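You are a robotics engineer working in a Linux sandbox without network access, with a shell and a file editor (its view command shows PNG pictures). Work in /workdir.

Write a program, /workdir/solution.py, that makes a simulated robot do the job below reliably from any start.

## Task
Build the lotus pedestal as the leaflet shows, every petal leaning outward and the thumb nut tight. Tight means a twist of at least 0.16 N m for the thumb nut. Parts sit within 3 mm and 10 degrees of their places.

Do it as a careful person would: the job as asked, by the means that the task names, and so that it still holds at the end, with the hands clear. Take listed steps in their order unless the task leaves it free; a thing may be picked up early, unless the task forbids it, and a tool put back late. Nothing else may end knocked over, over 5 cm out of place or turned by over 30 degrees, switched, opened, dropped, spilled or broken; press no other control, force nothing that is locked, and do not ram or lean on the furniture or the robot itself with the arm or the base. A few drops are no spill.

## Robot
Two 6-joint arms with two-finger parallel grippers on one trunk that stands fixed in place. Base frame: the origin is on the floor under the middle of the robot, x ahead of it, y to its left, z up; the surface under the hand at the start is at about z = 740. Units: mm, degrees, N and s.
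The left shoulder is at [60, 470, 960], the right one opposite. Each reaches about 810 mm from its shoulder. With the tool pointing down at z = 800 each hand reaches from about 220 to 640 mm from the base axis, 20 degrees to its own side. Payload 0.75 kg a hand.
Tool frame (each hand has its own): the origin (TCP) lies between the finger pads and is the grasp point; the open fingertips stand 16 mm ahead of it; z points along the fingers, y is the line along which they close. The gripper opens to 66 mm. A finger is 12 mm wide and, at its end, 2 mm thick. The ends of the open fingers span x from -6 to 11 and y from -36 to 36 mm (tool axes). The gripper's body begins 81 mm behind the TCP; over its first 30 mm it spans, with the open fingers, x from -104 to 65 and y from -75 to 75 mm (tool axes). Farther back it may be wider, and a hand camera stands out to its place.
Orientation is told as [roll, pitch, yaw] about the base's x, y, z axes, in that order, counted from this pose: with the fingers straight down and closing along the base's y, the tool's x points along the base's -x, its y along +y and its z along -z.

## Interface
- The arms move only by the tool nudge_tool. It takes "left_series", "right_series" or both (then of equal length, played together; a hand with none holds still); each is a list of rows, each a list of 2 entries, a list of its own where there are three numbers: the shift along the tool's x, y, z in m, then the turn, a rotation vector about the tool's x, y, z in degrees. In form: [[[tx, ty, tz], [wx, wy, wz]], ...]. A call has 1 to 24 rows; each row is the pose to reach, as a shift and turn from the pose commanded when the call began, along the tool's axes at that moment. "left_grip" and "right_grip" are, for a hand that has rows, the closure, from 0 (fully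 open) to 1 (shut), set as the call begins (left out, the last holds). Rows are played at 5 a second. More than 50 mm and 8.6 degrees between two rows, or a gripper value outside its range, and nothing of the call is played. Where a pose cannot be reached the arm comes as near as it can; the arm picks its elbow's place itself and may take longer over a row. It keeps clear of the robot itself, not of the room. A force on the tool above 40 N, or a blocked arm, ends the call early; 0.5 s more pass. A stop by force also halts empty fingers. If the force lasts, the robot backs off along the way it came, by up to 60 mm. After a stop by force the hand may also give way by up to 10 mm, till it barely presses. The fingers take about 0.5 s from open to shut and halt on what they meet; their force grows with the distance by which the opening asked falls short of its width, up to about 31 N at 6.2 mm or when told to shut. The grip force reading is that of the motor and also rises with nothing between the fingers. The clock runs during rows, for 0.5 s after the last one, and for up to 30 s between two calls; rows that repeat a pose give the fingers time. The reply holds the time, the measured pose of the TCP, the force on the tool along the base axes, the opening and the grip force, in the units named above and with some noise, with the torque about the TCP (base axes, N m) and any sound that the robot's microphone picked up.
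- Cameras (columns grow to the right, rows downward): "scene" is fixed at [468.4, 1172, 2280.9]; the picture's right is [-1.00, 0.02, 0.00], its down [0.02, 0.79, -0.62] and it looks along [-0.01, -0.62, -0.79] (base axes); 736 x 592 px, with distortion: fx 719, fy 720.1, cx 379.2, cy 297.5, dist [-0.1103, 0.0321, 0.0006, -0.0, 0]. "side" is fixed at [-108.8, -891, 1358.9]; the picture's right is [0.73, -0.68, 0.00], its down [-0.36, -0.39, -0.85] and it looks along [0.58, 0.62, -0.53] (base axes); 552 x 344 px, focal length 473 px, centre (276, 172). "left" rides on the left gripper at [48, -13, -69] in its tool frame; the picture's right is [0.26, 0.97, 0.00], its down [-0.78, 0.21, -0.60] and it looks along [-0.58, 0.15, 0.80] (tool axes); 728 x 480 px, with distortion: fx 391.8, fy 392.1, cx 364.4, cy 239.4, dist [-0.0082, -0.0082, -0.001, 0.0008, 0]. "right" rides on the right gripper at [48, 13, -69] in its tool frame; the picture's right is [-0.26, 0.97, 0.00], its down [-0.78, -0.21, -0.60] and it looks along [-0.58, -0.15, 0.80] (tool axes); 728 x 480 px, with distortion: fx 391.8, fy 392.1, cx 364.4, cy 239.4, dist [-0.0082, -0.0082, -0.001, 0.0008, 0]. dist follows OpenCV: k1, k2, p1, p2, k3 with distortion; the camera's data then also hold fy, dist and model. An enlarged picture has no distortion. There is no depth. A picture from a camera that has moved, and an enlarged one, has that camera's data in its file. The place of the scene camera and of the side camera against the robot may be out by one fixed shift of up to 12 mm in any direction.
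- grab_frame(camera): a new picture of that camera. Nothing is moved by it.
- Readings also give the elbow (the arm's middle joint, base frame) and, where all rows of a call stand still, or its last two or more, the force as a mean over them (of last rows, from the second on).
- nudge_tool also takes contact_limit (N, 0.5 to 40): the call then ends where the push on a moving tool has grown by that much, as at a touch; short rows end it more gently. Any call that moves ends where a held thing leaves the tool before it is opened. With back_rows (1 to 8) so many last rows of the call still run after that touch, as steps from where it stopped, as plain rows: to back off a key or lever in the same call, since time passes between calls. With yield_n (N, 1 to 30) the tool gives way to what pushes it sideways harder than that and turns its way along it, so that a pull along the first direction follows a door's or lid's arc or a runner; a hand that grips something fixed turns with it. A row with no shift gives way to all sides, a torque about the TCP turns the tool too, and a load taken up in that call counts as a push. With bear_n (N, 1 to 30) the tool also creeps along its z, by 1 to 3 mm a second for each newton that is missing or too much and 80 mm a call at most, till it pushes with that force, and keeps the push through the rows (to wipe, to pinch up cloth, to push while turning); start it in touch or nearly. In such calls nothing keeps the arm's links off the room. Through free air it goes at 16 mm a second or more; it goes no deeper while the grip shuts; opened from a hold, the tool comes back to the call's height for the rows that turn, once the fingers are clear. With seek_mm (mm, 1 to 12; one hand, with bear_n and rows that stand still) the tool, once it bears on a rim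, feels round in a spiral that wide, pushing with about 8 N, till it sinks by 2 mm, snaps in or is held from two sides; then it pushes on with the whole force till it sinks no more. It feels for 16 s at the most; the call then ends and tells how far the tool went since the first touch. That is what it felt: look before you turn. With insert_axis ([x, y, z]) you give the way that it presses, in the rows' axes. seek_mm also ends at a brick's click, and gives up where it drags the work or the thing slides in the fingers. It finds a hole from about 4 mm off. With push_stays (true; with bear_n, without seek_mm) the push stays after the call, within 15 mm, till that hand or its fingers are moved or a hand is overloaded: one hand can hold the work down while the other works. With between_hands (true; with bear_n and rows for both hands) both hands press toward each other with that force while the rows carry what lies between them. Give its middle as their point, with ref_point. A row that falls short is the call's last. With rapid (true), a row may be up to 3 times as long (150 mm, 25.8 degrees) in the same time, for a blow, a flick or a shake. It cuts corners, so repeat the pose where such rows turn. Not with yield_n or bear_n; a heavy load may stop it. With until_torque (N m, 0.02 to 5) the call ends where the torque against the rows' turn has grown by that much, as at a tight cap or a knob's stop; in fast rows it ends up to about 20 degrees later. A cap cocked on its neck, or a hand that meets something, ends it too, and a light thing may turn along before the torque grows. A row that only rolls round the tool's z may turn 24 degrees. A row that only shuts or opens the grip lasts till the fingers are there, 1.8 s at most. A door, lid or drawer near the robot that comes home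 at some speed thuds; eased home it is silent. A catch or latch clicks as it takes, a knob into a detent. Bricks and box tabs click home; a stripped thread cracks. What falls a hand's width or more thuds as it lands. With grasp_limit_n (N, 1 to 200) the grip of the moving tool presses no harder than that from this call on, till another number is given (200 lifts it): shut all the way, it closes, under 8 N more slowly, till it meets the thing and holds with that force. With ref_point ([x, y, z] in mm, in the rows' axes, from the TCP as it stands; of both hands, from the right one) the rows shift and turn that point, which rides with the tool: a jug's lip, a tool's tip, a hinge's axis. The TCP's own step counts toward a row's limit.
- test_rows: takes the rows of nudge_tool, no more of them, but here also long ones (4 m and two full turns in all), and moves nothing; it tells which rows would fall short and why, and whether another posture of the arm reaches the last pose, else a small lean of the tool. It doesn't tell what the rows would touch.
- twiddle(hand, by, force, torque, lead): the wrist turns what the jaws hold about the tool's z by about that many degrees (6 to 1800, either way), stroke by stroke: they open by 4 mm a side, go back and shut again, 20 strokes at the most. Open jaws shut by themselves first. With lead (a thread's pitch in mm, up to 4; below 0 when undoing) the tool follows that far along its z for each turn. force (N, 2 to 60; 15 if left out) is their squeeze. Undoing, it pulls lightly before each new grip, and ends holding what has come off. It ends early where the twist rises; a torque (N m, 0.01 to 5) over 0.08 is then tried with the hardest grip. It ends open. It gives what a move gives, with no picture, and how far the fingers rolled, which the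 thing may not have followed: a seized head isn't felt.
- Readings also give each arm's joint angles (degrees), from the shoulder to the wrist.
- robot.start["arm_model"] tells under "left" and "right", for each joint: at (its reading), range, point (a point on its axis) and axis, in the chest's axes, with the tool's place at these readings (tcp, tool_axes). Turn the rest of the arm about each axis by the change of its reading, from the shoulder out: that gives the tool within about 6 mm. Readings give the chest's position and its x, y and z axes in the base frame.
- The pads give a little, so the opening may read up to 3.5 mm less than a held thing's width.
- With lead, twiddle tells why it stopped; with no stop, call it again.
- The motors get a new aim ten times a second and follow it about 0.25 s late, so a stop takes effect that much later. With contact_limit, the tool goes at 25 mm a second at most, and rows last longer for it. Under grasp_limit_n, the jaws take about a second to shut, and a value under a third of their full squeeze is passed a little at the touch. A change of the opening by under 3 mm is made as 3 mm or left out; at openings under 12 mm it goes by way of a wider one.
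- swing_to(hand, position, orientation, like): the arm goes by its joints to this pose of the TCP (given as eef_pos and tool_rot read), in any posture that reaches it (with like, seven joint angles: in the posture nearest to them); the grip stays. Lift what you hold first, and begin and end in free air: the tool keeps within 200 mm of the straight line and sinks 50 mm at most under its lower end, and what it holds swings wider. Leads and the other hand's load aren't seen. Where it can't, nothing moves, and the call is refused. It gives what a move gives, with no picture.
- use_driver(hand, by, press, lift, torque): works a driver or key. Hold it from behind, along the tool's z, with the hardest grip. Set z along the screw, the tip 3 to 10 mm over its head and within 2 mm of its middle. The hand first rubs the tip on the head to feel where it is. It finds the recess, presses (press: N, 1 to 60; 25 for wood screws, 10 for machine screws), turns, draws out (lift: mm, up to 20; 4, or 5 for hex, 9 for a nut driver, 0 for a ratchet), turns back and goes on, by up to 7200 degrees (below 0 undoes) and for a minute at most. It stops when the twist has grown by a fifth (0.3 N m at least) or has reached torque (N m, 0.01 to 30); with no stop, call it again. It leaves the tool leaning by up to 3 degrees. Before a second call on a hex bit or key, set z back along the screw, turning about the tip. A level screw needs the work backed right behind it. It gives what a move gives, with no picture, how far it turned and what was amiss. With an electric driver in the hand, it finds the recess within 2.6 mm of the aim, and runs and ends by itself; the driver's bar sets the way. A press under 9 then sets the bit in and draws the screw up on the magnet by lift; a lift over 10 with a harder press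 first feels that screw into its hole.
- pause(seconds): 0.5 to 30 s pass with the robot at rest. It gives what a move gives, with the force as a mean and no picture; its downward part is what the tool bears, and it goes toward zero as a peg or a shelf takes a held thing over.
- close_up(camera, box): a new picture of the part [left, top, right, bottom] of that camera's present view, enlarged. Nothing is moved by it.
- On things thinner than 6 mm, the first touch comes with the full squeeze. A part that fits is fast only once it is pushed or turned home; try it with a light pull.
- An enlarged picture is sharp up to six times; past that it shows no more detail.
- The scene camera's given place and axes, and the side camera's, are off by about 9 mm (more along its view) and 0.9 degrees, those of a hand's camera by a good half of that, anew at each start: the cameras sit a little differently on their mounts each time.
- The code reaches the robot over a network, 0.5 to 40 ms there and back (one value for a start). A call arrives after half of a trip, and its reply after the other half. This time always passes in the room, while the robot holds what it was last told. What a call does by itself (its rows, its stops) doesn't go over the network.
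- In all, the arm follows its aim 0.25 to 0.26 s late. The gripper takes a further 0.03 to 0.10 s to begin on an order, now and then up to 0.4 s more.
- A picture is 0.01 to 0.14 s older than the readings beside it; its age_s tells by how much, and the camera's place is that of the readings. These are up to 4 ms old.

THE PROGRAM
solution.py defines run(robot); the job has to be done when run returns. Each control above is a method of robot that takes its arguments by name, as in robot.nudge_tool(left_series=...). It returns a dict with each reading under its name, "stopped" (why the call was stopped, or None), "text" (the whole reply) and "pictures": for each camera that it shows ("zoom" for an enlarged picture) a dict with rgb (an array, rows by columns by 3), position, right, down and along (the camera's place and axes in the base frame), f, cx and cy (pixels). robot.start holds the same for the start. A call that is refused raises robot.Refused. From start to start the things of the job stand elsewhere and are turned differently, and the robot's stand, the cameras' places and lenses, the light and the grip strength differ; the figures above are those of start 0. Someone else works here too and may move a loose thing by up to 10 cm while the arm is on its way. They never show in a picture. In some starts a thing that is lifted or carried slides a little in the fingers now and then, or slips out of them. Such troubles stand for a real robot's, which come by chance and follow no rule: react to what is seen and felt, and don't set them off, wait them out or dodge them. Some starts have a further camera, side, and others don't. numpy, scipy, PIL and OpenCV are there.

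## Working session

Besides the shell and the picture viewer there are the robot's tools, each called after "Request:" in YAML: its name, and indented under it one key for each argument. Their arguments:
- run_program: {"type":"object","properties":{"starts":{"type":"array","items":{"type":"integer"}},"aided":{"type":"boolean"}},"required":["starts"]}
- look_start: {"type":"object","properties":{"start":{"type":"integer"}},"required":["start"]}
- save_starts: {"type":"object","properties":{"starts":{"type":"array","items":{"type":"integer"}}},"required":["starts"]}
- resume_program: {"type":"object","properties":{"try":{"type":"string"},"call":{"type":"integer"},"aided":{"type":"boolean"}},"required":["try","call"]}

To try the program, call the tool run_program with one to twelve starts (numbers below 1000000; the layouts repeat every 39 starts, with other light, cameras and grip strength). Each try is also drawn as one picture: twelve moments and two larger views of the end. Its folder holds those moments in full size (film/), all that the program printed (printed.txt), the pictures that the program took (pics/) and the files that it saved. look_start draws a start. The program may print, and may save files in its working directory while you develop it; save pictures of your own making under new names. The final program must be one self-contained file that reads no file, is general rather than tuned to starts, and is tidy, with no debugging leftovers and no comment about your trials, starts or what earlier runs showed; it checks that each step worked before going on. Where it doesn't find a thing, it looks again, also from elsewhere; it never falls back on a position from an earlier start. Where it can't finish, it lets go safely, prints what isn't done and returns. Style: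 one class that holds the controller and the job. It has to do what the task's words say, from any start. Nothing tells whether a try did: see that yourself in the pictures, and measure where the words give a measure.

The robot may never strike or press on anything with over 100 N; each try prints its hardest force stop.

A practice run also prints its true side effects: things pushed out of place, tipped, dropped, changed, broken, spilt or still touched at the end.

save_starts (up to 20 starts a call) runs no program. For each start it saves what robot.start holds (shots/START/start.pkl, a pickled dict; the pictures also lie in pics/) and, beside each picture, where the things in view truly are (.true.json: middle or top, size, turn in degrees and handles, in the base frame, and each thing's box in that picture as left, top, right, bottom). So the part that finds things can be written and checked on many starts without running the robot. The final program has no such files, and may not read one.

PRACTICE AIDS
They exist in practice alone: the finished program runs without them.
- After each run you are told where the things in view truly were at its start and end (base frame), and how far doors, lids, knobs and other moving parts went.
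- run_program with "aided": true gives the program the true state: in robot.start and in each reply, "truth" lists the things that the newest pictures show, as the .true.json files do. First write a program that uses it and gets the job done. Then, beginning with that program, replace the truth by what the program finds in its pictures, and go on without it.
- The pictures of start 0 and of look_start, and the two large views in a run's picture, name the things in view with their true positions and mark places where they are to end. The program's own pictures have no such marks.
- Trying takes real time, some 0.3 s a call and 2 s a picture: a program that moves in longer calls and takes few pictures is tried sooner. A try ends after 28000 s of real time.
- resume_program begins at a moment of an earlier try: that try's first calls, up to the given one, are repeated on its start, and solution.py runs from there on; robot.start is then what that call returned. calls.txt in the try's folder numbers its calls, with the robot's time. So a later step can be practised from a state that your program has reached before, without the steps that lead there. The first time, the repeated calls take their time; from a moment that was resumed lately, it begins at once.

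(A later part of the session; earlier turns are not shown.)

```bash
cd /workdir; cat src/f_control.py
```

```text
# ---------------------------------------------------------------- the robot at work

class LotusBuilder:
    """Drives both arms, keeps track of what is on the table, and builds the pedestal."""

    def __init__(self, robot):
        self.robot = robot
        self.arms = {side: Record(name=name, side=side, offsets=np.zeros(6), mount=np.eye(4), way=np.zeros(6, int),
                                  learnt_lag=np.zeros((2, 6)), lens=robot.start["pictures"][name], load=None)
                     for name, side in (("left", 1), ("right", -1))}
        self.things = []
        self.fixtures = []
        self.base = self.table = self.table_size = None
        self.searches, self.twist, self.clock = 0, 0.0, 0.0
        self.take_in(robot.start)
        for arm in self.arms.values():
            self.lose_aim(arm)

    # ------------------------------------------------------------ readings

    def take_in(self, reply):
        """Keeps the readings; the tool's pose refines the coarser joint angles."""
        self.clock = reply["time_s"]
        for arm in self.arms.values():
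            joints = np.delete(np.array(reply[f"{arm.name}_joint angles"], float), 2)
            pose = reading_pose(reply[f"{arm.name}_eef_pos"], reply[f"{arm.name}_tool_rot"])
            arm.read = least_squares(lambda q: np.r_[step_between(pose, tool_of(arm.side, q)), 2 * (q - joints)],
                                     joints, rounds=1)
            arm.width, arm.moment = reply[f"{arm.name}_width"], reply[f"{arm.name}_moment"][2]
            if arm.load and arm.width < 0.4 * arm.load.width:
                arm.load = None
        return reply

    def joints(self, arm):
        return arm.read + arm.offsets

    def tool(self, arm):
        return tool_of(arm.side, self.joints(arm))

    def other(self, arm):
        return self.arms[-arm.side]

    def reach(self, arm, pose):
        """The joints that truly put the tool at the pose, or None."""
        joints = joints_of(arm.side, pose)
        if joints is None or (joints - arm.offsets < LOWEST).any() or (joints - arm.offsets > HIGHEST).any():
            return None
        return joints

    # ------------------------------------------------------------ moving

    def lag(self, arm, read, way):
        return (usual_lag(arm.side, read) + arm.learnt_lag)[way, np.arange(6)]

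    def lose_aim(self, arm):
        """After a stop, the commanded joints can only be guessed."""
        arm.aim = arm.read + usual_lag(arm.side, arm.read).mean(0)
        arm.anchored = False

    def anchor(self, arm):
        """Makes the commanded joints known again, by a swing to where the arm is."""
        pose = tool_of(arm.side, arm.aim)
        r = (pose @ turn(Y * 180))[:3, :3]
        rotation = [bearing([r[2, 2], r[2, 1]]), -float(np.degrees(np.arcsin(r[2, 0]))), bearing(r[:2, 0])]
        try:
            self.take_in(self.robot.swing_to(hand=arm.name, position=pose[:3, 3].tolist(), orientation=rotation,
                                             like=np.insert(arm.aim, 2, 0).tolist()))
            arm.anchored = True
        except self.robot.Refused:
            pass

    def play(self, aims, width=None, **options):
        """Plays rows of commanded joints, given for each side; False if the robot stopped short."""
        count = max(len(rows) for rows in aims.values())
        for side in aims if width is not None else ():
            options[f"{self.arms[side].name}_grip"] = float(np.clip(1 - width / 66, 0, 1))
        for first in range(0, count, 22):
            chunks = {side: [rows[min(k, len(rows) - 1)] for k in range(first, min(first + 22, count))]
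                      for side, rows in aims.items()}
            for side, chunk in chunks.items():
                back = inverse(tool_of(side, self.arms[side].aim))
                steps = [back @ tool_of(side, joints) for joints in chunk]
                options[f"{self.arms[side].name}_series"] = [[(s[:3, 3] / 1000).tolist(), turn_of(s).tolist()]
                                                             for s in steps]
            reply = self.take_in(self.robot.nudge_tool(**options))
            if reply["stopped"] or "out of reach" in reply["text"]:
                for side in aims:
                    self.lose_aim(self.arms[side])
                return False
            for side, chunk in chunks.items():
                self.arms[side].aim = chunk[-1]
        return True

    def rows_for(self, arm, route, pace):
        """Commanded joints along a route of true joints, at up to pace mm a row, leading each joint's friction."""
        route = np.array([arm.read] + [joints - arm.offsets for joints in route])
        dense = subdivided(route, 3)
        poses = [tool_of(arm.side, joints) for joints in dense]
        steps = np.array([step_between(a, b) for a, b in zip(poses, poses[1:])])
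        effort = np.maximum(np.linalg.norm(steps[:, :3], axis=1), 5.7 * np.linalg.norm(steps[:, 3:], axis=1))
        effort = np.r_[0, np.cumsum(np.maximum(effort, 3 * np.abs(np.diff(dense, axis=0)).max(1)) + 1e-6)]
        shares = np.r_[0.4, np.ones(int(max(effort[-1] / pace + 0.3, 0))), 0.3] if effort[-1] > 3 else np.ones(1)
        marks = np.cumsum(shares) / shares.sum() * effort[-1]
        rows, before, aim = [], arm.read, arm.aim
        for joints in np.array([np.interp(marks, effort, column) for column in dense.T]).T:
            moving = np.abs(joints - before) > 0.02
            arm.way = np.where(moving, joints < before, arm.way)
            before = np.where(moving, joints, before)
            aim = np.where(moving, joints + self.lag(arm, joints, arm.way), aim)
            rows.append(aim)
        return self.within_limits(arm, rows)

    def within_limits(self, arm, rows):
        """The rows, with more between those that lie too far apart."""
        checked, waiting = [arm.aim], list(rows)
        while waiting:
            step = step_between(tool_of(arm.side, checked[-1]), tool_of(arm.side, waiting[0]))
            if norm(step[:3]) < 48.5 and norm(step[3:]) < 8.2:
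                checked.append(waiting.pop(0))
            else:
                waiting.insert(0, (checked[-1] + waiting[0]) / 2)
        return checked[1:]

    def follow(self, routes, pace=42.0, free=True, **options):
        """Moves arms along routes of true joints; in free air, it learns how far each joint trails."""
        before = {side: self.arms[side].read for side in routes}
        done = self.play({side: self.rows_for(self.arms[side], route, pace) for side, route in routes.items()},
                         **options)
        for side in routes if done and free else ():
            arm = self.arms[side]
            surprise = np.clip(arm.aim - arm.read - self.lag(arm, arm.read, arm.way), -0.6, 0.6)
            went = (arm.read - before[side]) * (1 - 2 * arm.way) > 0.25
            arm.learnt_lag[arm.way, np.arange(6)] += 0.4 * surprise * went
        return done

    def line(self, arm, start, end):
        """Joints along the straight line between two tool poses, or None if it leaves the arm's reach."""
        step = step_between(start, end)
        parts = np.linspace(0, 1, 2 + int(max(norm(step[:3]) / 12, norm(step[3:]) / 5)))[1:]
        route = [self.reach(arm, moved(start, step * part)) for part in parts]
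        if any(joints is None for joints in route) or (len(route) > 1 and np.abs(np.diff(route, axis=0)).max() > 40):
            return None
        return route

    def glide(self, arm, pose, pace=25.0, free=True, **options):
        """Moves the tool straight to the pose."""
        route = self.line(arm, self.tool(arm), pose)
        return route is not None and self.follow({arm.side: route}, pace, free, **options)

    def settle(self, arm, pose, point=(4, 0, 14), tolerance=0.9, tries=3):
        """Creeps until a point of the tool is where the pose puts it; tells how far off it stays."""
        goal = joints_of(arm.side, pose)
        for remaining in range(tries, -1, -1):
            here = carry(self.tool(arm), point)
            miss = norm((here - carry(pose, point)) * [1, 1, 0.6])
            if miss < tolerance or not remaining or goal is None:
                return miss
            error = goal - self.joints(arm)
            effect = [norm(carry(tool_of(arm.side, self.joints(arm) + step), point) - here) for step in np.diag(error)]
            moving = (np.array(effect) > tolerance / 2) | (np.abs(error) > 0.8)
            way = np.where(moving, error < 0, arm.way)
            turned_back = arm.read + error + 0.85 * self.lag(arm, arm.read, way) + 0.15 * (arm.aim - arm.read)
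            aim = np.where(way != arm.way, turned_back, arm.aim + 0.85 * error * moving)
            arm.way = way
            self.play({arm.side: self.within_limits(arm, [aim])})

    def grip(self, arm, width, force=200):
        """Opens or shuts the jaws to a width, with no more than that force; tells the width that they reached."""
        self.play({arm.side: [arm.aim]}, width, grasp_limit_n=force)
        return arm.width

    def strain(self, arm, joints):
        """A cost for postures near the joints' limits or with a twisted wrist."""
        read = joints - arm.offsets
        room = np.minimum(read - LOWEST, HIGHEST - read)
        return float((np.clip(1 - room / 22, 0, 1) ** 2).sum() + (read[3] / 150) ** 2 + (read[5] / 300) ** 2)

    def ranked(self, arm, options):
        """Those options whose tool pose is in reach, cheapest first, with the posture's strain counted in."""
        reached = [(option, self.reach(arm, option.pose)) for option in options]
        for option, joints in reached:
            option.cost += np.inf if joints is None else self.strain(arm, joints)
        return sorted((option for option, joints in reached if joints is not None), key=lambda option: option.cost)

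    # ------------------------------------------------------------ keeping clear

    def hand_bodies(self, side, pose, width):
        return [(PALM_SOLIDS[side], pose)] + [(FINGER_SOLIDS[sign], pose @ shift(Y * sign * width / 2))
                                              for sign in (1, -1)]

    def arm_bodies(self, arm, joints, width=None):
        """The palm, the two fingers, the forearm and, unless a width is given, what the hand holds."""
        pose = tool_of(arm.side, joints)
        elbow = elbow_of(arm.side, joints)
        bodies = self.hand_bodies(arm.side, pose, arm.width if width is None else width)
        bodies.append((FOREARM_SOLID, frame(elbow, pose[:3, 3] - HAND * pose[:3, 2] - elbow, Z)))
        if arm.load and width is None:
            bodies.append((arm.load.kind.solid, pose @ arm.load.hold))
        return bodies

    def obstacles(self, arm=None, spare=()):
        """All but the table that is in an arm's way, leaving out the spared things."""
        bodies = self.fixtures + [(thing.kind.solid, thing.pose) for thing in self.things if not is_one_of(thing, spare)]
        return bodies + (self.arm_bodies(self.other(arm), self.joints(self.other(arm))) if arm else [])

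    def clearance(self, bodies, obstacles, enough=30.0, table=True):
        gap = enough
        for body in bodies:
            if table:
                gap = min(gap, (body[0].dots @ body[1][2, :3]).min() + body[1][2, 3] - TABLE)
            for obstacle in obstacles:
                gap = gap_between(body, obstacle, gap) if gap > 0 else gap
        return gap

    def room_for(self, arm, poses, width, obstacles, enough=10.0):
        """The least gap around a hand at these poses. Its body needs more, and its fingertips may meet the table."""
        gap = enough
        for pose in poses:
            joints = self.reach(arm, pose)
            if joints is None:
                return -np.inf
            palm, *fingers, forearm = self.arm_bodies(arm, joints, width)
            if self.clearance(fingers, []) < -1.0:
                return -1.0
            gap = self.clearance(fingers, obstacles, gap, table=False)
            gap = self.clearance([palm, forearm], obstacles, gap + 4) - 4 if gap > 0 else gap
            if gap <= 0:
                break
        return gap

    def route_is_clear(self, arm, route, obstacles, ends, margin):
        """Whether a route keeps a margin, which may shrink toward the gaps at its two ends."""
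        dense = subdivided(route, np.array([2.5, 2.5, 2.5, 5, 5, 8]))
        places = np.array([carry(tool_of(arm.side, joints), [[0, 0, 0], [0, 75, -90]]) for joints in dense])
        gone = np.r_[0, np.cumsum(np.linalg.norm(np.diff(places, axis=0), axis=2).max(1))] * margin / 150
        margins = np.minimum(margin, np.minimum(ends[0] + gone, ends[1] + gone[-1] - gone) - 3)
        order = np.argsort((np.arange(len(dense)) * 0.618) % 1)
        return all(self.clearance(self.arm_bodies(arm, dense[k]), obstacles, max(margins[k], 0) + 1) >= margins[k]
                   for k in order)

    def route_to(self, arm, goal):
        """A clear route of joints to the goal: direct, or by way of higher poses. None if there is none."""
        start, obstacles = self.joints(arm), self.obstacles(arm)
        ends = [self.clearance(self.arm_bodies(arm, joints), obstacles) for joints in (start, goal)]
        if ends[1] < 3:
            return None

        def exits(joints):
            pose = tool_of(arm.side, joints)
            toward = unit((shoulder_of(arm.side) - pose[:3, 3]) * [1, 1, 0])
            ways = [-70 * pose[:3, 2], 60 * Z + 15 * toward, 140 * Z + 50 * toward, 230 * Z + 110 * toward,
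                    110 * Z - 25 * toward, 70 * Z + 90 * arm.side * Y]
            found = [self.reach(arm, shift(way) @ pose) for way in ways]
            return [[]] + [[via] for via in found if via is not None and np.abs(via - joints).max() < 100]

        middles = [[], [np.r_[(start + goal)[0] / 2, -10, 95, (start + goal)[3] / 2, 70, (start + goal)[5] / 2]],
                   [np.r_[start[0], -10, 95, start[3:]], np.r_[goal[0], -10, 95, goal[3:]]]]
        routes = [np.array([start, *out, *middle, *into, goal])
                  for out in exits(start) for middle in middles for into in exits(goal)]
        routes.sort(key=lambda route: np.abs(np.diff(route, axis=0) * [5, 5, 5, 3, 3, 3]).max(1).sum() + 5 * len(route))
        return next((route[1:] for margin in (22, 10) for route in routes
                     if self.route_is_clear(arm, route, obstacles, ends, margin)), None)

    def travel(self, arm, pose, **options):
        """Takes the tool to the pose by a clear route."""
        goal = self.reach(arm, pose)
        route = None if goal is None else self.route_to(arm, goal)
        done = route is not None and self.follow({arm.side: route}, 36.0 if arm.load else 45.0, **options)
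        if done and not arm.anchored and self.clearance(self.arm_bodies(arm, goal), self.obstacles(arm), 50) >= 50:
            self.anchor(arm)
        return done

    def bring(self, arm, pose, **options):
        """Travels to the pose; if need be, the other hand makes way first."""
        return self.travel(arm, pose, **options) or self.park(self.other(arm)) and self.travel(arm, pose, **options)

    def park(self, arm):
        return self.travel(arm, frame([400, 400 * arm.side, 1020], -Z, heading(180 - 12 * arm.side)))

    # ------------------------------------------------------------ looking

    def place_view(self, view):
        """Gives a view its camera's true pose."""
        arm = self.arms[view.side]
        view.pose = (tool_of(arm.side, view.read + arm.offsets) @ inverse(tool_of(arm.side, view.read))
                     @ view.reported @ arm.mount)

    def covers(self, arm, pose=None, own=True):
        """The shapes of a hand that hide things from a camera."""
        pose = self.tool(arm) if pose is None else pose
        fingers = [(FINGER_COVERS[sign], pose @ shift(Y * sign * arm.width / 2)) for sign in (1, -1)]
        return fingers if own else fingers + [(PALM_COVERS[arm.side], pose)]

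    def camera(self, arm, pose=None):
        """The view that the hand's camera has from a tool pose, without a picture."""
        pose = self.tool(arm) if pose is None else pose
        return Record(pose=pose @ camera_mount(arm.side) @ arm.mount, f=arm.lens["f"],
                      middle=np.array([arm.lens["cx"], arm.lens["cy"]]), size=np.array(arm.lens["rgb"].shape[1::-1]),
                      covers=self.covers(arm, pose) + self.covers(self.other(arm), own=False))

    def look(self, arm, points=None, margin=8.0):
        """A picture from the hand's camera; given points, enlarged to them and margin mm around."""
        camera, box = self.camera(arm), None
        if points is not None:
            pixels = np.clip(project(camera, points), 0, camera.size)
            rim = margin * camera.f / norm(np.mean(points, axis=0) - camera.pose[:3, 3])
            share = max(((np.ptp(pixels, axis=0) + 2 * rim) / camera.size).max(), 0.2)
            if share < 0.85:
                half = camera.size * share / 2
                middle = np.clip((pixels.min(0) + pixels.max(0)) / 2, half, camera.size - half)
                box = [int(edge) for edge in np.r_[middle - half, middle + half]]
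        if box:
            view = make_view(self.robot.close_up(camera=arm.name, box=box)["pictures"]["zoom"])
        else:
            view = make_view(self.robot.grab_frame(camera=arm.name)["pictures"][arm.name])
        view.side, view.read, view.covers = arm.side, arm.read, camera.covers
        self.place_view(view)
        return view

    def looking_pose(self, arm, target, azimuth, rise, distance, roll=0.0, row=130):
        """The tool pose whose camera sees the target in that picture row, from that direction.

        Without roll, the camera is on top of the hand and the picture is level.
        """
        sight = -heading(azimuth, rise)
        camera = frame(target - distance * sight, sight, heading(azimuth + 90)) @ turn(Z * roll)
        tip = np.degrees(np.arctan((row - arm.lens["cy"]) / arm.lens["f"]))
        return camera @ turn(X * tip) @ inverse(camera_mount(arm.side) @ arm.mount)

    def look_at(self, arm, points, wishes, spare=(), frame_points=None):
        """Goes to see points from the best of the wished (cost, azimuth, rise, distance) places; a view or None."""
        target = np.mean(points, axis=0)
        other = self.other(arm)
        screens = self.shapes(spare) + self.covers(other, own=False)
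        screens += [(other.load.kind.shape, self.tool(other) @ other.load.hold)] if other.load else []
        options = []
        for cost, azimuth, rise, distance in wishes:
            poses = [self.looking_pose(arm, target, azimuth, rise, distance, roll) for roll in range(-180, 180, 30)]
            blocked = hidden(self.camera(arm, poses[0]), points, screens).mean()
            options += [Record(cost=cost + 4 * blocked, pose=pose) for pose in poses]
        options = self.ranked(arm, options)
        for option in options:
            option.cost += np.abs(self.reach(arm, option.pose) - self.joints(arm)).max() / 200
        obstacles = self.obstacles(arm)
        clear = (option.pose for option in sorted(options, key=lambda option: option.cost)
                 if self.room_for(arm, [option.pose], 66, obstacles, 16) >= 16)
        if any(self.travel(arm, pose, width=None if arm.load else 66) for pose in islice(clear, 6)):
            return self.look(arm, frame_points)
        return None

    def azimuth_of(self, arm, point):
        """The direction in which the arm's shoulder lies from a point."""
        return bearing(shoulder_of(arm.side) - point)
```

```bash
cd /workdir; cat src/c_parts.py src/i_handle.py
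```

```text
# ---------------------------------------------------------------- the parts

def redness(colours):
    return np.clip((colours[..., 0] / (colours[..., 1] + 4) - 1.15) / 0.25, 0, 1)


def warmth(colours):
    """Pale wood and brass: warmer than the green table, yet not red."""
    red, green, blue = np.moveaxis(colours + 4, -1, 0)
    return (np.clip((red / green - 0.93) / 0.08, 0, 1) * np.clip((1.9 - red / green) / 0.3, 0, 1)
            * np.clip((red / blue - 0.95) / 0.15, 0, 1))


def not_green(colours):
    return np.clip(((colours[..., 0] + 4) / (colours[..., 1] + 4) - 0.9) / 0.1, 0, 1)


def drabness(colours):
    """Dark wood: neither green nor of a strong hue, or too dark to tell."""
    hueless = np.clip((1.75 - (colours[..., 0] + 4) / (colours[..., 2] + 4)) / 0.25, 0, 1)
    return np.maximum(not_green(colours) * hueless, np.clip((42 - colours[..., 1]) / 12, 0, 1))


def greenness(colours):
    return (1 - not_green(colours)) * np.clip(((colours[..., 1] + 4) / (colours[..., 2] + 4) - 1.0) / 0.04, 0, 1)


def prism(radius, low, high):
    return loft([circle(radius, low, 12), circle(radius, high, 12)])


def make_base():
    post = loft([hexagon(16, 26), hexagon(16, 183), hexagon(8, 191.5)])
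    foot = loft([hexagon(149, 0), hexagon(149, 10.5), hexagon(124.4, 10.5), hexagon(124.4, 26)])
    stud = loft([circle(3, 191.5, 12), circle(3, 208, 12), circle(2, 209, 12)])
    return Record(name="base", shape=make_shape(foot, post, stud), tint=not_green, count=1, period=60,
                  solid=make_solid(loft([hexagon(149, 0), hexagon(149, 10.5), hexagon(124.4, 26)]), post,
                                   prism(3, 191, 209)))


def make_round(name, side, tint, mesh, hull, grip, period=0):
    """hull lists (radius, top) steps from the bottom up; grip is its width and the fingertips' height."""
    lows = [0] + [top for _, top in hull]
    return Record(name=name, side=side, tint=tint, shape=make_shape(*mesh, crease=62), count=1, period=period,
                  solid=make_solid(*[prism(radius, low, top) for (radius, top), low in zip(hull, lows)]),
                  radius=max(radius for radius, _ in hull), height=lows[-1], grip=grip)


def make_ring(name, side, tint, radius, hub, height, slot_radius, slot_width, slot_yaw):
    """A petal ring; its x is toward a flat of its bore, and a slot's x points outward."""
    slots = [turn(Z * (slot_yaw + 60 * k)) @ shift([slot_radius, 0, 14]) for k in range(6)]
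    body = loft([circle(radius - 6, 0), circle(radius, 5), circle(radius, 14), circle(hub, 14),
                 circle(hub, height), hexagon(16.6, height, 36), hexagon(16.6, 0, 36)], closed=True)
    mouths = [mouth(carry(slot, rectangle(6.5, slot_width, 0.02))) for slot in slots]
    ring = make_round(name, side, tint, [body, *mouths], [(radius, 14), (hub, height)], (2 * hub, 17), 60)
    ring.slots = slots
    return ring


def make_petal(name, side, tint, ring, lean, length, tenon, offset, half_widths, keel, risks):
    """Its origin is under its shoulder, z is along its tenon and it leans toward x.

    In the blade's frame z runs to the tip, x out of the back, and the origin is where it is widest.
    risks tells, for each skew of the jaws across its rims, how likely they are to squeeze it out.
    """
    stations = np.array([-0.02, 0.1, 0.2, 0.31, 0.42, 0.54, 0.66, 0.78, 0.89, 1.0]) * length
    depths = 1.2 + keel * np.array([0.12, 0.62, 0.82, 0.95, 1.0, 0.96, 0.82, 0.6, 0.32, 0.0])
    blade = shift(Z * 4.3) @ turn(Y * lean) @ shift([offset, 0, stations[4]])
    rings = []
    for z, width, depth in zip(stations - stations[4], half_widths, depths):
        hollow, flank = 0.35 * (depth - 1.2) - 1.2, depth - 0.2 * (depth - 1.2)
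        rings.append(carry(blade, [[-1.2, width, z], [hollow, 0, z], [-1.2, -width, z], [1.2, -width, z],
                                   [flank, -width / 2, z], [depth, 0, z], [flank, width / 2, z], [1.2, width, z]]))
    shoulder = block(8.2, tenon + 5, (0, 4.3))
    peg = loft([rectangle(3.4, tenon - 2.4, -10.5), rectangle(5.8, tenon, -8.1), rectangle(5.8, tenon, 0)])
    return Record(name=name, side=side, tint=tint, count=6, ring=ring, lean=lean, blade=blade, risks=risks,
                  outline=(stations - stations[4], half_widths), keel=1.2 + keel, thickness=2.4 + 0.65 * keel,
                  shape=make_shape(loft(rings), shoulder, peg),
                  solid=make_solid(loft(rings), shoulder, peg, spacing=5))


def make_rack(name, width, pitch, slot_width):
    """A plank with slots, in which petals stand leaning toward the robot."""
    slots = [upright([x, y, 17.5], 180) for x in (-22.2, 47.8) for y in (-pitch, 0, pitch)]
    plank = block(124, width, (0, 17.5))
    mouths = [mouth(carry(slot, rectangle(6.5, slot_width, 0.02))) for slot in slots]
    return Record(name=name, tint=warmth, count=1, slots=slots, height=17.5, shape=make_shape(plank, *mouths),
                  solid=make_solid(plank, spacing=12))


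BASE = make_base()
SKIRT = make_round("petal skirt", 1, redness, [turned_part(
    [(55.8, 0, 0.11), (55.8, 4, 0.11), (42, 15, 0.11), (28, 19, 0.11), (24, 19), (24, 30), (9.6, 30), (9.6, 0)], 72)],
    [(56, 9), (48, 19), (24, 30)], (48, 21), 30)
BEAD = make_round("ribbed bead", 1, drabness, [turned_part(
    [(18, 0), (25, 4.6), (26.7, 11), (25, 17.4), (18, 22), (9.6, 22), (9.6, 0)])], [(27, 22)], (53, 6.5))
PLATE = make_round("flower plate", -1, warmth, [turned_part(
    [(35, 0, 0.14), (45, 4, 0.14), (45, 6, 0.14), (20, 6), (20, 17), (9.6, 17), (9.6, 0)], 72)],
    [(45, 6), (20, 17)], (40, 8.5), 30)
WIDE_RING = make_ring("wide petal ring", -1, redness, 46, 17, 28, 36, 13.6, 0)
NARROW_RING = make_ring("narrow petal ring", 1, warmth, 30, 14, 26, 23, 11.6, 30)
COLLAR = make_round("stamen collar", -1, warmth, [turned_part(
    [(14.1, 0), (16.9, 2.1), (16.9, 10.9), (16.4, 11.4), (13, 12), (9.6, 12), (9.6, 0)])], [(17, 12)], (33.8, 3))
POD = make_round("seed pod", -1, redness, [turned_part(
    [(16.8, 0), (22.5, 8), (26.8, 16), (28.2, 24), (29, 30.8), (28, 32), (9.6, 32), (9.6, 0)])],
    [(23, 9), (29, 32)], (58, 22))
NUT = make_round("thumb nut", -1, warmth, [turned_part(
    [(8.9, 0), (8.9, 4), (12.5, 4), (14.2, 5.9), (14.2, 13.8), (13.3, 16), (3.4, 16), (3.4, 0)])],
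    [(9, 4), (14, 16)], (28, 6))
LARGE_PETAL = make_petal("large petal", 1, redness, WIDE_RING, 32.5, 65.2, 13.0, 3.05,
                         [9.2, 18.1, 23.1, 26.1, 27.3, 26.7, 23.4, 16.8, 8.5, 0.6], 6.2,
                         {0: 0.0, 15: 0.2, 30: 0.5, 45: 1.4, 57: 2.6})
SMALL_PETAL = make_petal("small petal", -1, warmth, NARROW_RING, 29.5, 53.0, 10.9, 3.2,
                         [6.8, 12.0, 15.1, 17.0, 17.9, 17.4, 15.3, 11.1, 5.6, 0.5], 4.2,
                         {0: 0.0, 15: 0.5, 30: 0.3, 45: 2.6})
LOOSE = [SKIRT, BEAD, PLATE, WIDE_RING, NARROW_RING, COLLAR, POD, NUT, LARGE_PETAL, SMALL_PETAL]
STACK = [SKIRT, BEAD, PLATE, WIDE_RING, NARROW_RING, COLLAR, POD, NUT]
LEVELS = dict(zip([kind.name for kind in STACK], np.cumsum([26] + [kind.height for kind in STACK])))
POST_TOP, TENON = 209.0, 10.5
PETALS = [LARGE_PETAL, SMALL_PETAL]
STEPS = [SKIRT, BEAD, PLATE, WIDE_RING, LARGE_PETAL, NARROW_RING, COLLAR, SMALL_PETAL, POD, NUT]
RACKS = [make_rack("large rack", 194, 81, 13.6), make_rack("small rack", 156, 62, 11.6)]
LEAFLET = Record(name="leaflet", tint=not_green, count=1,
                 shape=make_shape(loft([rectangle((0, 191), 423, 0), rectangle((148, 150), 423, 255)])),
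                 solid=make_solid(block((0, 191), 423, (-2, 6)),
                                  loft([rectangle((0, 7), 423, 0), rectangle((148, 155), 423, 255)]),
                                  loft([rectangle((7, 184), 262, 0), rectangle((150, 155), 262, 255)]), spacing=14))
WALL_SOLID = make_solid(block((0, 300), 2400, (-200, 900)), spacing=600)
PLATFORM_SOLID = make_solid(block((-300, 177), 1220, (700, 864)), spacing=40)


def make_finger(sign, margin=0.0):
    """The finger on the side of sign * y, with its tip's inner face at y = 0."""
    sections = [(-78, -17, 19, 7.5, 26.5), (-50, -26, 31, 6.8, 25.5), (-35, -20.5, 22, 5.3, 22), (16, -1.5, 9.3, 0, 1.8)]
    return loft([rectangle((x0 - margin, x1 + margin), (sign * (y0 - margin), sign * (y1 + margin)),
                           z + margin * (z > 0)) for z, x0, x1, y0, y1 in sections])


def placed(pose, mesh):
    return carry(pose, mesh[0]), mesh[1]


def camera_mount(side):
    return frame([48, -13 * side, -68.5], [-0.577, 0.154 * side, 0.802], [0.258 * side, 0.966, 0])


def make_palm(side):
    """The rail, the wrist, the bracket, and the cameras on both sides."""
    return [block((-18, 22), 150, (-99, -77)), block((-26, 24), 52, (-215, -99)), block((-64, -26), 30, (-130, -105)),
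            placed(shift([-82.3, 0, -106]) @ turn(Y * 25), block(42, 42, (-23, 0))),
            placed(camera_mount(side), block(18, 18, (-24, -4)))]


FINGER_COVERS = {sign: make_shape(make_finger(sign, 1.2)) for sign in (1, -1)}
FINGER_SOLIDS = {sign: make_solid(make_finger(sign), spacing=5) for sign in (1, -1)}
PALM_COVERS = {side: make_shape(*make_palm(side)) for side in (1, -1)}
PALM_SOLIDS = {side: make_solid(*make_palm(side), spacing=12) for side in (1, -1)}
FOREARM_SOLID = make_solid(block(64, 70, (-30, 330)), spacing=25)


# ---------------------------------------------------------------- grasps
# A grasp's hold is the part's pose in the tool's frame.

TIP = np.array([3.9, 0.0, 16.0])
STAND_OFF = 48.0
PATIENCE, TIME_LIMIT = 20, 6000.0
STROKE = 155.0
TIGHT = 0.25


def hub_hold(width_and_height, azimuth, tilt, flip=0):
    """An upright round part held from that azimuth, the tool leaning toward it by tilt."""
    tool = frame([0, 0, 0], -heading(azimuth, 90 - tilt), heading(azimuth, -tilt)) @ turn(Z * flip)
    sine = np.sin(np.radians(tilt))
    tip = Z * (width_and_height[1] + 5.4 * sine) - heading(azimuth) * 4.5 * sine
    return inverse(shift(tip - tool[:3, :3] @ TIP) @ tool)


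def rim_width(kind, skew):
    """How wide a petal is for fingertips that close across it at that skew."""
    along = np.linspace(kind.outline[0][0], kind.outline[0][-1], 60)
    rim = np.c_[along - 1, np.interp(along, *kind.outline)]
    across, aside = rim @ heading(90 - skew)[:2], rim @ heading(-skew)[:2]
    across_too, aside_too = rim * [1, -1] @ heading(90 - skew)[:2], rim * [1, -1] @ heading(-skew)[:2]
    return across[np.abs(aside) < 7].max() - across_too[np.abs(aside_too) < 7].min()


def rim_hold(kind, skew, tilt, flip, depth, from_back):
    """A petal held by its two rims from its inner side or its back, the fingertips that deep beyond them."""
    tool = turn(X * skew) @ frame([0, 0, 0], X, -Z) @ turn(Y * tilt) @ turn(Z * flip)
    corner = TIP + X * 5.4 * np.clip(tool[0, 0] / 0.35, -1, 1)
    lowest = tool[0, :3] @ (TIP - corner) + 5.4 * abs(tool[0, 0])
    tool = shift(np.array([depth - lowest, 0, 1]) - tool[:3, :3] @ corner) @ tool
    return inverse(kind.blade @ turn(Z * 180 * from_back) @ tool)


def face_hold(kind, swing, flip):
    """A petal held by its two faces from its tip's side, the tool swung aside in the blade's plane."""
    tool = turn(X * swing) @ frame([0, 0, 0], -Z, Y) @ turn(Z * flip)
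    pinch = np.array([kind.keel - kind.thickness / 2, 0, -3])
    return inverse(kind.blade @ shift(pinch - tool[:3, :3] @ TIP) @ tool)


def hub_grasps(kind, tilt, flip):
    """The nut is held on the tool's own axis, about which it will be turned."""
    centring = shift(-X * TIP[0] * (kind is NUT and tilt == 0))
    return [Record(hold=centring @ hub_hold(kind.grip, azimuth, tilt, flip), width=kind.grip[0], spare=7, force=200,
                   least=kind.grip[0] - 5.5, risk=0.0, style=(tilt, flip), cost=0.0, by_faces=False)
            for azimuth in range(0, 360, 10)]


def rim_grasps(kind, from_back):
    """The rims are gripped lightly, since they don't lie square to the jaws."""
    widths = {skew * sign: rim_width(kind, skew) for skew in kind.risks for sign in (1, -1)}
    depths = (3.6, 2.2) if from_back else (kind.keel - 0.8, 3.8)
    return [Record(hold=rim_hold(kind, skew, tilt, flip, depth, from_back), width=width, spare=spare, force=8,
                   least=0.65 * width, risk=kind.risks[abs(skew)], style=(skew, tilt, flip), by_faces=False,
                   cost=kind.risks[abs(skew)] + (tilt / 50) ** 2 + 0.4 * extra + 0.5 * (spare < 5))
            for skew, width in widths.items() for flip in (0, 180)
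            for tilt in (0, 15, -15, 27, -27, 36, -36, 43, -43, 48, -48)
            for extra, depth in enumerate(depths) for spare in (6, 3.5)]


def face_grasps(kind, swings=(0, 12, -12, 24, -24)):
    return [Record(hold=face_hold(kind, swing, flip), width=kind.thickness, spare=9, force=200,
                   least=0.4 * kind.thickness, risk=0.0, style=(swing, flip), by_faces=abs(swing) < 40,
                   cost=min(abs(swing) / 30, 1.5) ** 2)
            for swing in swings for flip in (0, 180)]
    # ------------------------------------------------------------ picking up and laying down

    def inspect(self, arm, thing):
        """Looks at a loose thing and its neighbours from near by; the thing as it is now."""
        middle, views = middle_of(thing), []
        toward = self.azimuth_of(arm, middle)
        wishes = [((75 - rise) / 30 + abs(aside) / 100 + distance / 150, toward + aside, rise, distance)
                  for rise in (75, 62, 50, 40) for aside in (0, 40, -40, 90, -90, 180) for distance in (190, 240, 300)]
        points = carry(thing.pose, thing.kind.solid.dots[::6])
        views.append(need(self.look_at(arm, points, wishes, [thing]), f"can't get a look at the {thing.kind.name}"))
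        self.review(views, middle, 70)
        if thing.failures or not (is_one_of(thing, self.things) and lies_level(thing)):
            first = unit(views[0].pose[:3, 3] - middle)
            wishes = [(abs(angle_between(first, heading(toward + aside, rise)) - 40) / 10 + distance / 150,
                       toward + aside, rise, distance) for rise in (85, 70, 55, 40) for aside in range(-180, 180, 30)
                      for distance in (190, 250)]
            views += filter(None, [self.look_at(arm, points, wishes, [thing])])
            thing = self.identify_afresh(thing, views)
        near = [other for other in self.all_of(thing.kind) if other.seat is None and norm(middle_of(other) - middle) < 40]
        return min(need(near, f"the {thing.kind.name} isn't where it was"), key=lambda t: norm(middle_of(t) - middle))

    def identify_afresh(self, thing, views):
        """Weighs what is known of a thing against a new search for it in the views."""
        near = [other for other in self.all_of(thing.kind)
                if other.seat is None and norm(middle_of(other) - middle_of(thing)) < 30]
        if near:
            thing = min(near, key=lambda other: norm(middle_of(other) - middle_of(thing)))
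            self.forget(thing)
        found = [identify(order, project(order[0], middle_of(thing)), [thing.kind], self.shapes(), self.possible)
                 for order in (views, views[::-1])[:len(views)]]
        kept = fit_across(views, thing.kind, thing.pose, [4, 4, 4, 7, 7, 7], self.shapes())
        best = max(filter(None, [kept, *found]), key=lambda match: match.support + 0.02 * lies_level(match))
        if best.support > 0.55 and self.missing([thing.kind]):
            thing.pose = best.pose
            self.things.append(thing)
        self.discover(views)
        return thing

    def clear_grasps(self, arm, thing, grasps, most=400):
        """Those grasps of a thing for which there is reach and room, about the cheapest first."""
        others, body = self.obstacles(arm, [thing]), [(thing.kind.solid, thing.pose)]
        others = [other for other in others if gap_between(other, body[0], 420) < 420 or other[0] is WALL_SOLID]
        for grasp in grasps:
            grasp.pose, grasp.opening = thing.pose @ inverse(grasp.hold), min(grasp.width + 2 * grasp.spare, 66)
        for grasp in self.ranked(arm, grasps)[:most]:
            poses = [grasp.pose @ shift(-Z * back) for back in (0, 12, 26)]
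            grasp.room = self.room_for(arm, poses, grasp.opening, others)
            if grasp.room > 0.5 and self.room_for(arm, [grasp.pose @ shift(-Z * STAND_OFF)], 66, others + body) > 3:
                grasp.cost += (1 - grasp.room / 10) ** 2 * 1.5
                yield grasp

    def take(self, arm, thing, grasp):
        """Looks once more from close by, grips the thing and lifts it clear."""
        kind, name = thing.kind, thing.kind.name
        need(self.bring(arm, grasp.pose @ shift(-Z * STAND_OFF), width=66), f"no way to the {name}")
        view = self.look(arm, corners_of(kind, thing.pose), 12)
        found = fit_across([view], kind, thing.pose, slack_of(thing), self.shapes([thing]))
        if found.share > 0.25 and found.support > 0.5:
            thing.pose = found.pose
        else:
            need(found.share < 0.25 or thing.failures % 2, f"the {name} isn't where it was")
        pose = thing.pose @ inverse(grasp.hold)
        need(self.glide(arm, pose @ shift(-Z * 13), width=grasp.opening), f"can't reach the {name}")
        self.settle(arm, pose @ shift(-Z * 13), tolerance=1.3, tries=2)
        self.glide(arm, pose, 9, free=False)
        self.settle(arm, pose, tolerance=1.2, tries=1)
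        if not grasp.least < self.grip(arm, 0, grasp.force) < grasp.width + 3:
            self.let_go(arm, grasp.opening)
            need(False, f"the grip on the {name} failed")
        self.forget(thing)
        arm.load = Record(kind=kind, hold=grasp.hold, width=arm.width, by_faces=grasp.by_faces, tries=0)
        self.draw_back(arm, [Z * 16, Z * 50], [Z * 16, Z * 25 - pose[:3, 2] * 40], [-pose[:3, 2] * 50])
        need(arm.load, f"the {name} slipped")
        if not grasp.by_faces:
            self.measure_load(arm, [self.look(arm, corners_of(kind, self.tool(arm) @ arm.load.hold))], [3, 3, 3, 6, 6, 6])

    def draw_back(self, arm, *ways, width=None):
        """Moves the tool away by the first of the ways, each a list of shifts, that is in reach."""
        here = self.tool(arm)
        for way in ways:
            poses = [here] + [shift(step) @ here for step in way]
            lines = [self.line(arm, a, b) for a, b in zip(poses, poses[1:])]
            if all(lines):
                return self.follow({arm.side: sum(lines, [])}, 18, False, width=width)
        return False

    def let_go(self, arm, opening, way=None):
        """Opens the jaws and draws the hand back, along the fingers unless told otherwise."""
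        arm.load = None
        self.grip(arm, min(opening, 66))
        way = -self.tool(arm)[:3, 2] if way is None else way
        self.draw_back(arm, [way * 55], [way * 25, way * 35 + 30 * Z], [way * 25])

    def measure_load(self, arm, views, slack):
        """Learns from the views how the part sits in the jaws; tells how well they bear it out."""
        load = need(arm.load, "a part slipped from the jaws")
        expected, shapes = self.tool(arm) @ load.hold, self.shapes()
        found = fit_across(views, load.kind, expected, slack, shapes)
        if found.support < 0.68:
            pivot = self.tool(arm) @ shift(TIP)
            slips = [turn(axis * angle) for axis in (X, Y) for angle in (-28, -13, 13, 28)] + [shift(Z * 7), shift(Z * 14)]
            poses = [pivot @ slip @ inverse(pivot) @ expected for slip in slips]
            if is_one_of(load.kind, PETALS) and not load.by_faces:
                poses.append(expected @ load.kind.blade @ turn(Z * 180) @ inverse(load.kind.blade))

            def in_the_jaws(match):
                pads = carry(pivot, [[0, 0, -3], [0, 0, -10]])
                return match.length > 0.6 * found.length and distances(load.kind.solid, match.pose, pads).min() < 4

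            guesses = [(load.kind, pose, [5, 5, 5, 9, 9, 9]) for pose in poses]
            slipped = best_match(views, guesses, 8, shapes, in_the_jaws, len(poses))
            found = slipped if slipped and slipped.support > max(found.support + 0.1, 0.6) else found
        if found.support > 0.5:
            load.hold = inverse(self.tool(arm)) @ found.pose
        return found.support

    def free_places(self, arm, radius):
        """Places on the table that are easy to reach, as (cost, point); open ones cost less."""
        places = np.array([[x, y * arm.side, TABLE + 6] for x in range(300, 660, 20) for y in range(150, 640, 20)])
        room = np.min([distances(*body, places) for body in self.obstacles()], axis=0) - radius
        edge = self.edge_room(places) - radius
        span = np.linalg.norm((places - shoulder_of(arm.side))[:, :2], axis=1)
        costs = np.clip(1 - room / 50, 0, 9) ** 2 * 3 + np.clip(1 - edge / 90, 0, 9) ** 2 * 5 + ((span - 440) / 130) ** 2
        return [(costs[k], places[k]) for k in np.argsort(costs) if room[k] > 4 and edge[k] > 25]

    def lay_down(self, arm):
        """Puts what the hand holds on a free place, as near to its usual attitude as the hold allows."""
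        load = arm.load
        kind, obstacles = load.kind, self.obstacles(arm)
        usual = usual_attitudes(kind)[0]
        tool = usual @ inverse(load.hold)
        steepness = angle_between(tool[:3, 2], -Z)
        axis = unit(cross(tool[:3, 2], -Z) + 1e-6 * X)
        for extra, lean in enumerate([0] + [steepness - most for most in (50, 35, 15) if most < steepness]):
            attitude = rested(kind, turn(axis * lean) @ usual, TABLE + 1)
            attitude = shift(-carry(attitude, kind.solid.middle) * [1, 1, 0]) @ attitude
            options = [Record(cost=cost, part=upright(place * [1, 1, 0], yaw) @ attitude)
                       for cost, place in self.free_places(arm, kind.solid.radius)[:60:3] for yaw in range(0, 360, 20)]
            for option in options:
                option.pose = option.part @ inverse(load.hold)
            for option in self.ranked(arm, options)[:60]:
                for height in (0, 2, 5):
                    pose = shift(Z * height) @ option.pose
                    if (self.room_for(arm, [pose], min(load.width + 16, 66), obstacles) > 3
                            and self.travel(arm, shift(Z * 35) @ pose)):
                        need(arm.load, f"the {kind.name} slipped")
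                        self.glide(arm, pose, 12, free=False)
                        self.let_go(arm, load.width + 16)
                        return self.add(Record(kind=kind, pose=option.part))
        need(False, f"there is no place to lay the {kind.name} down")

    def edge_room(self, points):
        """How far points on the table lie from its front and side edges."""
        local = carry(inverse(self.table), points)
        return np.minimum(local[..., 0] + self.table_size[0], self.table_size[1] / 2 - np.abs(local[..., 1]))

    def strokes(self, arm, thing):
        """Straight strokes of the fingertips that would leave a thing easier to grip, the best first.

        They push it at its foot, or catch what stands up highest, such as a petal's shoulder.
        """
        corners = corners_of(thing.kind, thing.pose)
        level = TABLE + (corners[:, 2].min() > TABLE + 13) * RACKS[0].height
        origin = np.r_[middle_of(thing)[:2], level + 8]
        lower = [other for other in self.all_of(*RACKS) if level > TABLE]
        loose = [other for other in self.all_of(*LOOSE) if other.seat is None]
        fixed, low = (room_map(self.obstacles(spare=lower + spare), origin) for spare in (loose, [thing]))
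        high = room_map(self.obstacles(spare=self.all_of(*RACKS) + loose), origin, (70, 130, 190))
        found = []
        for height in (level + 1.5, corners[:, 2].max() - 4.2)[:1 + is_one_of(thing.kind, PETALS)]:
            touched = flat(corners[corners[:, 2] > height + 1.5])
            tips, worth = sweeps(touched, 5.5 * thing.failures), 0
            for friction, miss in ((0.3, 0.5j), (0.7, -0.5j)):
                middles, spins, jams = pushed(thing, touched, fixed, tips + miss * (tips[:, 1:2] - tips[:, :1]), friction)
                near_edge = 90 - self.edge_room(np.dstack([middles.real, middles.imag, 0 * spins]))
                worth += (ease_of_grip(thing, middles, spins, low, high, shoulder_of(arm.side))
                          - np.maximum([4 * jams - 4, near_edge / 3, 15 - low(middles)], 0).sum(0)) / 2
            worth -= worth[:, :1] + np.arange(tips.shape[1]) / 20
            worth[(np.minimum.accumulate(fixed(tips), axis=1) < 5) | (low(tips[:, :1]) < 8)] = -np.inf
            worth[np.abs(middles - middles[:, :1]) + 25 * np.abs(spins) < 14] = -np.inf
            for row, end in {pair for most in (8, 11, 18, 46) for pair in enumerate(worth[:, :most].argmax(1))}:
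                slid, path = middles[row, end] - flat(origin), tips[row, :end + 1]
                found.append(Record(worth=worth[row, end], path=np.c_[path.real, path.imag, np.full(end + 1, height)],
                                    change=np.array([slid.real, slid.imag, 0, 0, 0, np.degrees(spins[row, end])])))
        return sorted((stroke for stroke in found if stroke.worth > 2 - thing.failures), key=lambda stroke: -stroke.worth)

    def plan_push(self, arm, thing):
        """The best stroke that the shut fingertips can make, with the tool's poses along it; or None."""
        obstacles = self.obstacles(arm)
        fixed = self.obstacles(arm, [other for other in self.all_of(*LOOSE) if other.seat is None])
        toward = self.azimuth_of(arm, middle_of(thing))
        styles = [Record(cost=(tilt / 40) ** 2 + abs(aside) / 60 + abs(roll) / 60,
                         hold=hub_hold((0, 0), toward + aside, tilt, flip + roll))
                  for tilt in (10, 22, 31, 37, 42, 45, 48) for flip in (0, 180) for roll in (0, 20, -20)
                  for aside in range(-60, 61, 15 if tilt < 40 else 12)]
        for style in styles:
            style.pose = shift(middle_of(thing) + 30 * heading(toward)) @ inverse(style.hold)
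        styles = need(self.ranked(arm, styles), f"the {thing.kind.name} is out of reach")
        costs = np.array([style.cost for style in styles])
        dots = np.vstack([-Z * HAND] + [PALM_SOLIDS[arm.side].dots[::5] - Z * back for back in (0, 40)])
        palms = np.array([carry(inverse(style.hold), dots) for style in styles])
        near = [body for body in fixed if distances(*body, middle_of(thing)[None]) < 200]

        @lru_cache(maxsize=None)
        def palm_gaps(*spot):
            gaps = [distances(*body, (palms + spot).reshape(-1, 3)).reshape(len(styles), -1).min(1) for body in near]
            stretch = stretch_left(arm.side, palms[:, 0] + spot, HIGHEST[1] + arm.offsets[1])
            return np.min([*gaps, np.minimum(stretch + 6, 16)], axis=0)

        for stroke in self.strokes(arm, thing):
            spots = np.linspace(stroke.path[0], stroke.path[-1], 2 + len(stroke.path) // 4)
            gaps = np.minimum(*(palm_gaps(*np.round(spot / [5, 5, 1]) * [5, 5, 1]) for spot in spots[[0, -1]]))
            for k in [k for k in np.argsort(costs - gaps / 5) if gaps[k] > 5][:10]:
                stroke.poses = [shift(spot) @ inverse(styles[k].hold) for spot in spots]
                descent = [stroke.poses[0] @ shift(-Z * back) for back in (3, 14, 40)]
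                if self.room_for(arm, descent, 0, obstacles) > 0.5 and self.room_for(arm, stroke.poses, 0, fixed) > 1:
                    return stroke
        return None

    def push(self, arm, thing, stroke):
        """Pushes a thing over the table with the shut fingertips."""
        first, last = stroke.poses[0], stroke.poses[-1]
        need(self.bring(arm, first @ shift(-Z * 40), width=0), f"no way to the {thing.kind.name}")
        self.glide(arm, first @ shift(-Z * 13))
        self.settle(arm, first @ shift(-Z * 13), tolerance=1.5, tries=2)
        self.glide(arm, first, 9, free=False)
        self.follow({arm.side: [self.reach(arm, shift(-Z * 1.5) @ pose) for pose in stroke.poses
                                if self.reach(arm, shift(-Z * 1.5) @ pose) is not None]}, 8, False)
        back = unit(first[:3, 3] - last[:3, 3]) * 5
        self.draw_back(arm, [back, back - last[:3, 2] * 40], [-last[:3, 2] * 25])
        middle = shift(middle_of(thing))
        thing.pose = moved(middle, stroke.change) @ inverse(middle) @ thing.pose
```

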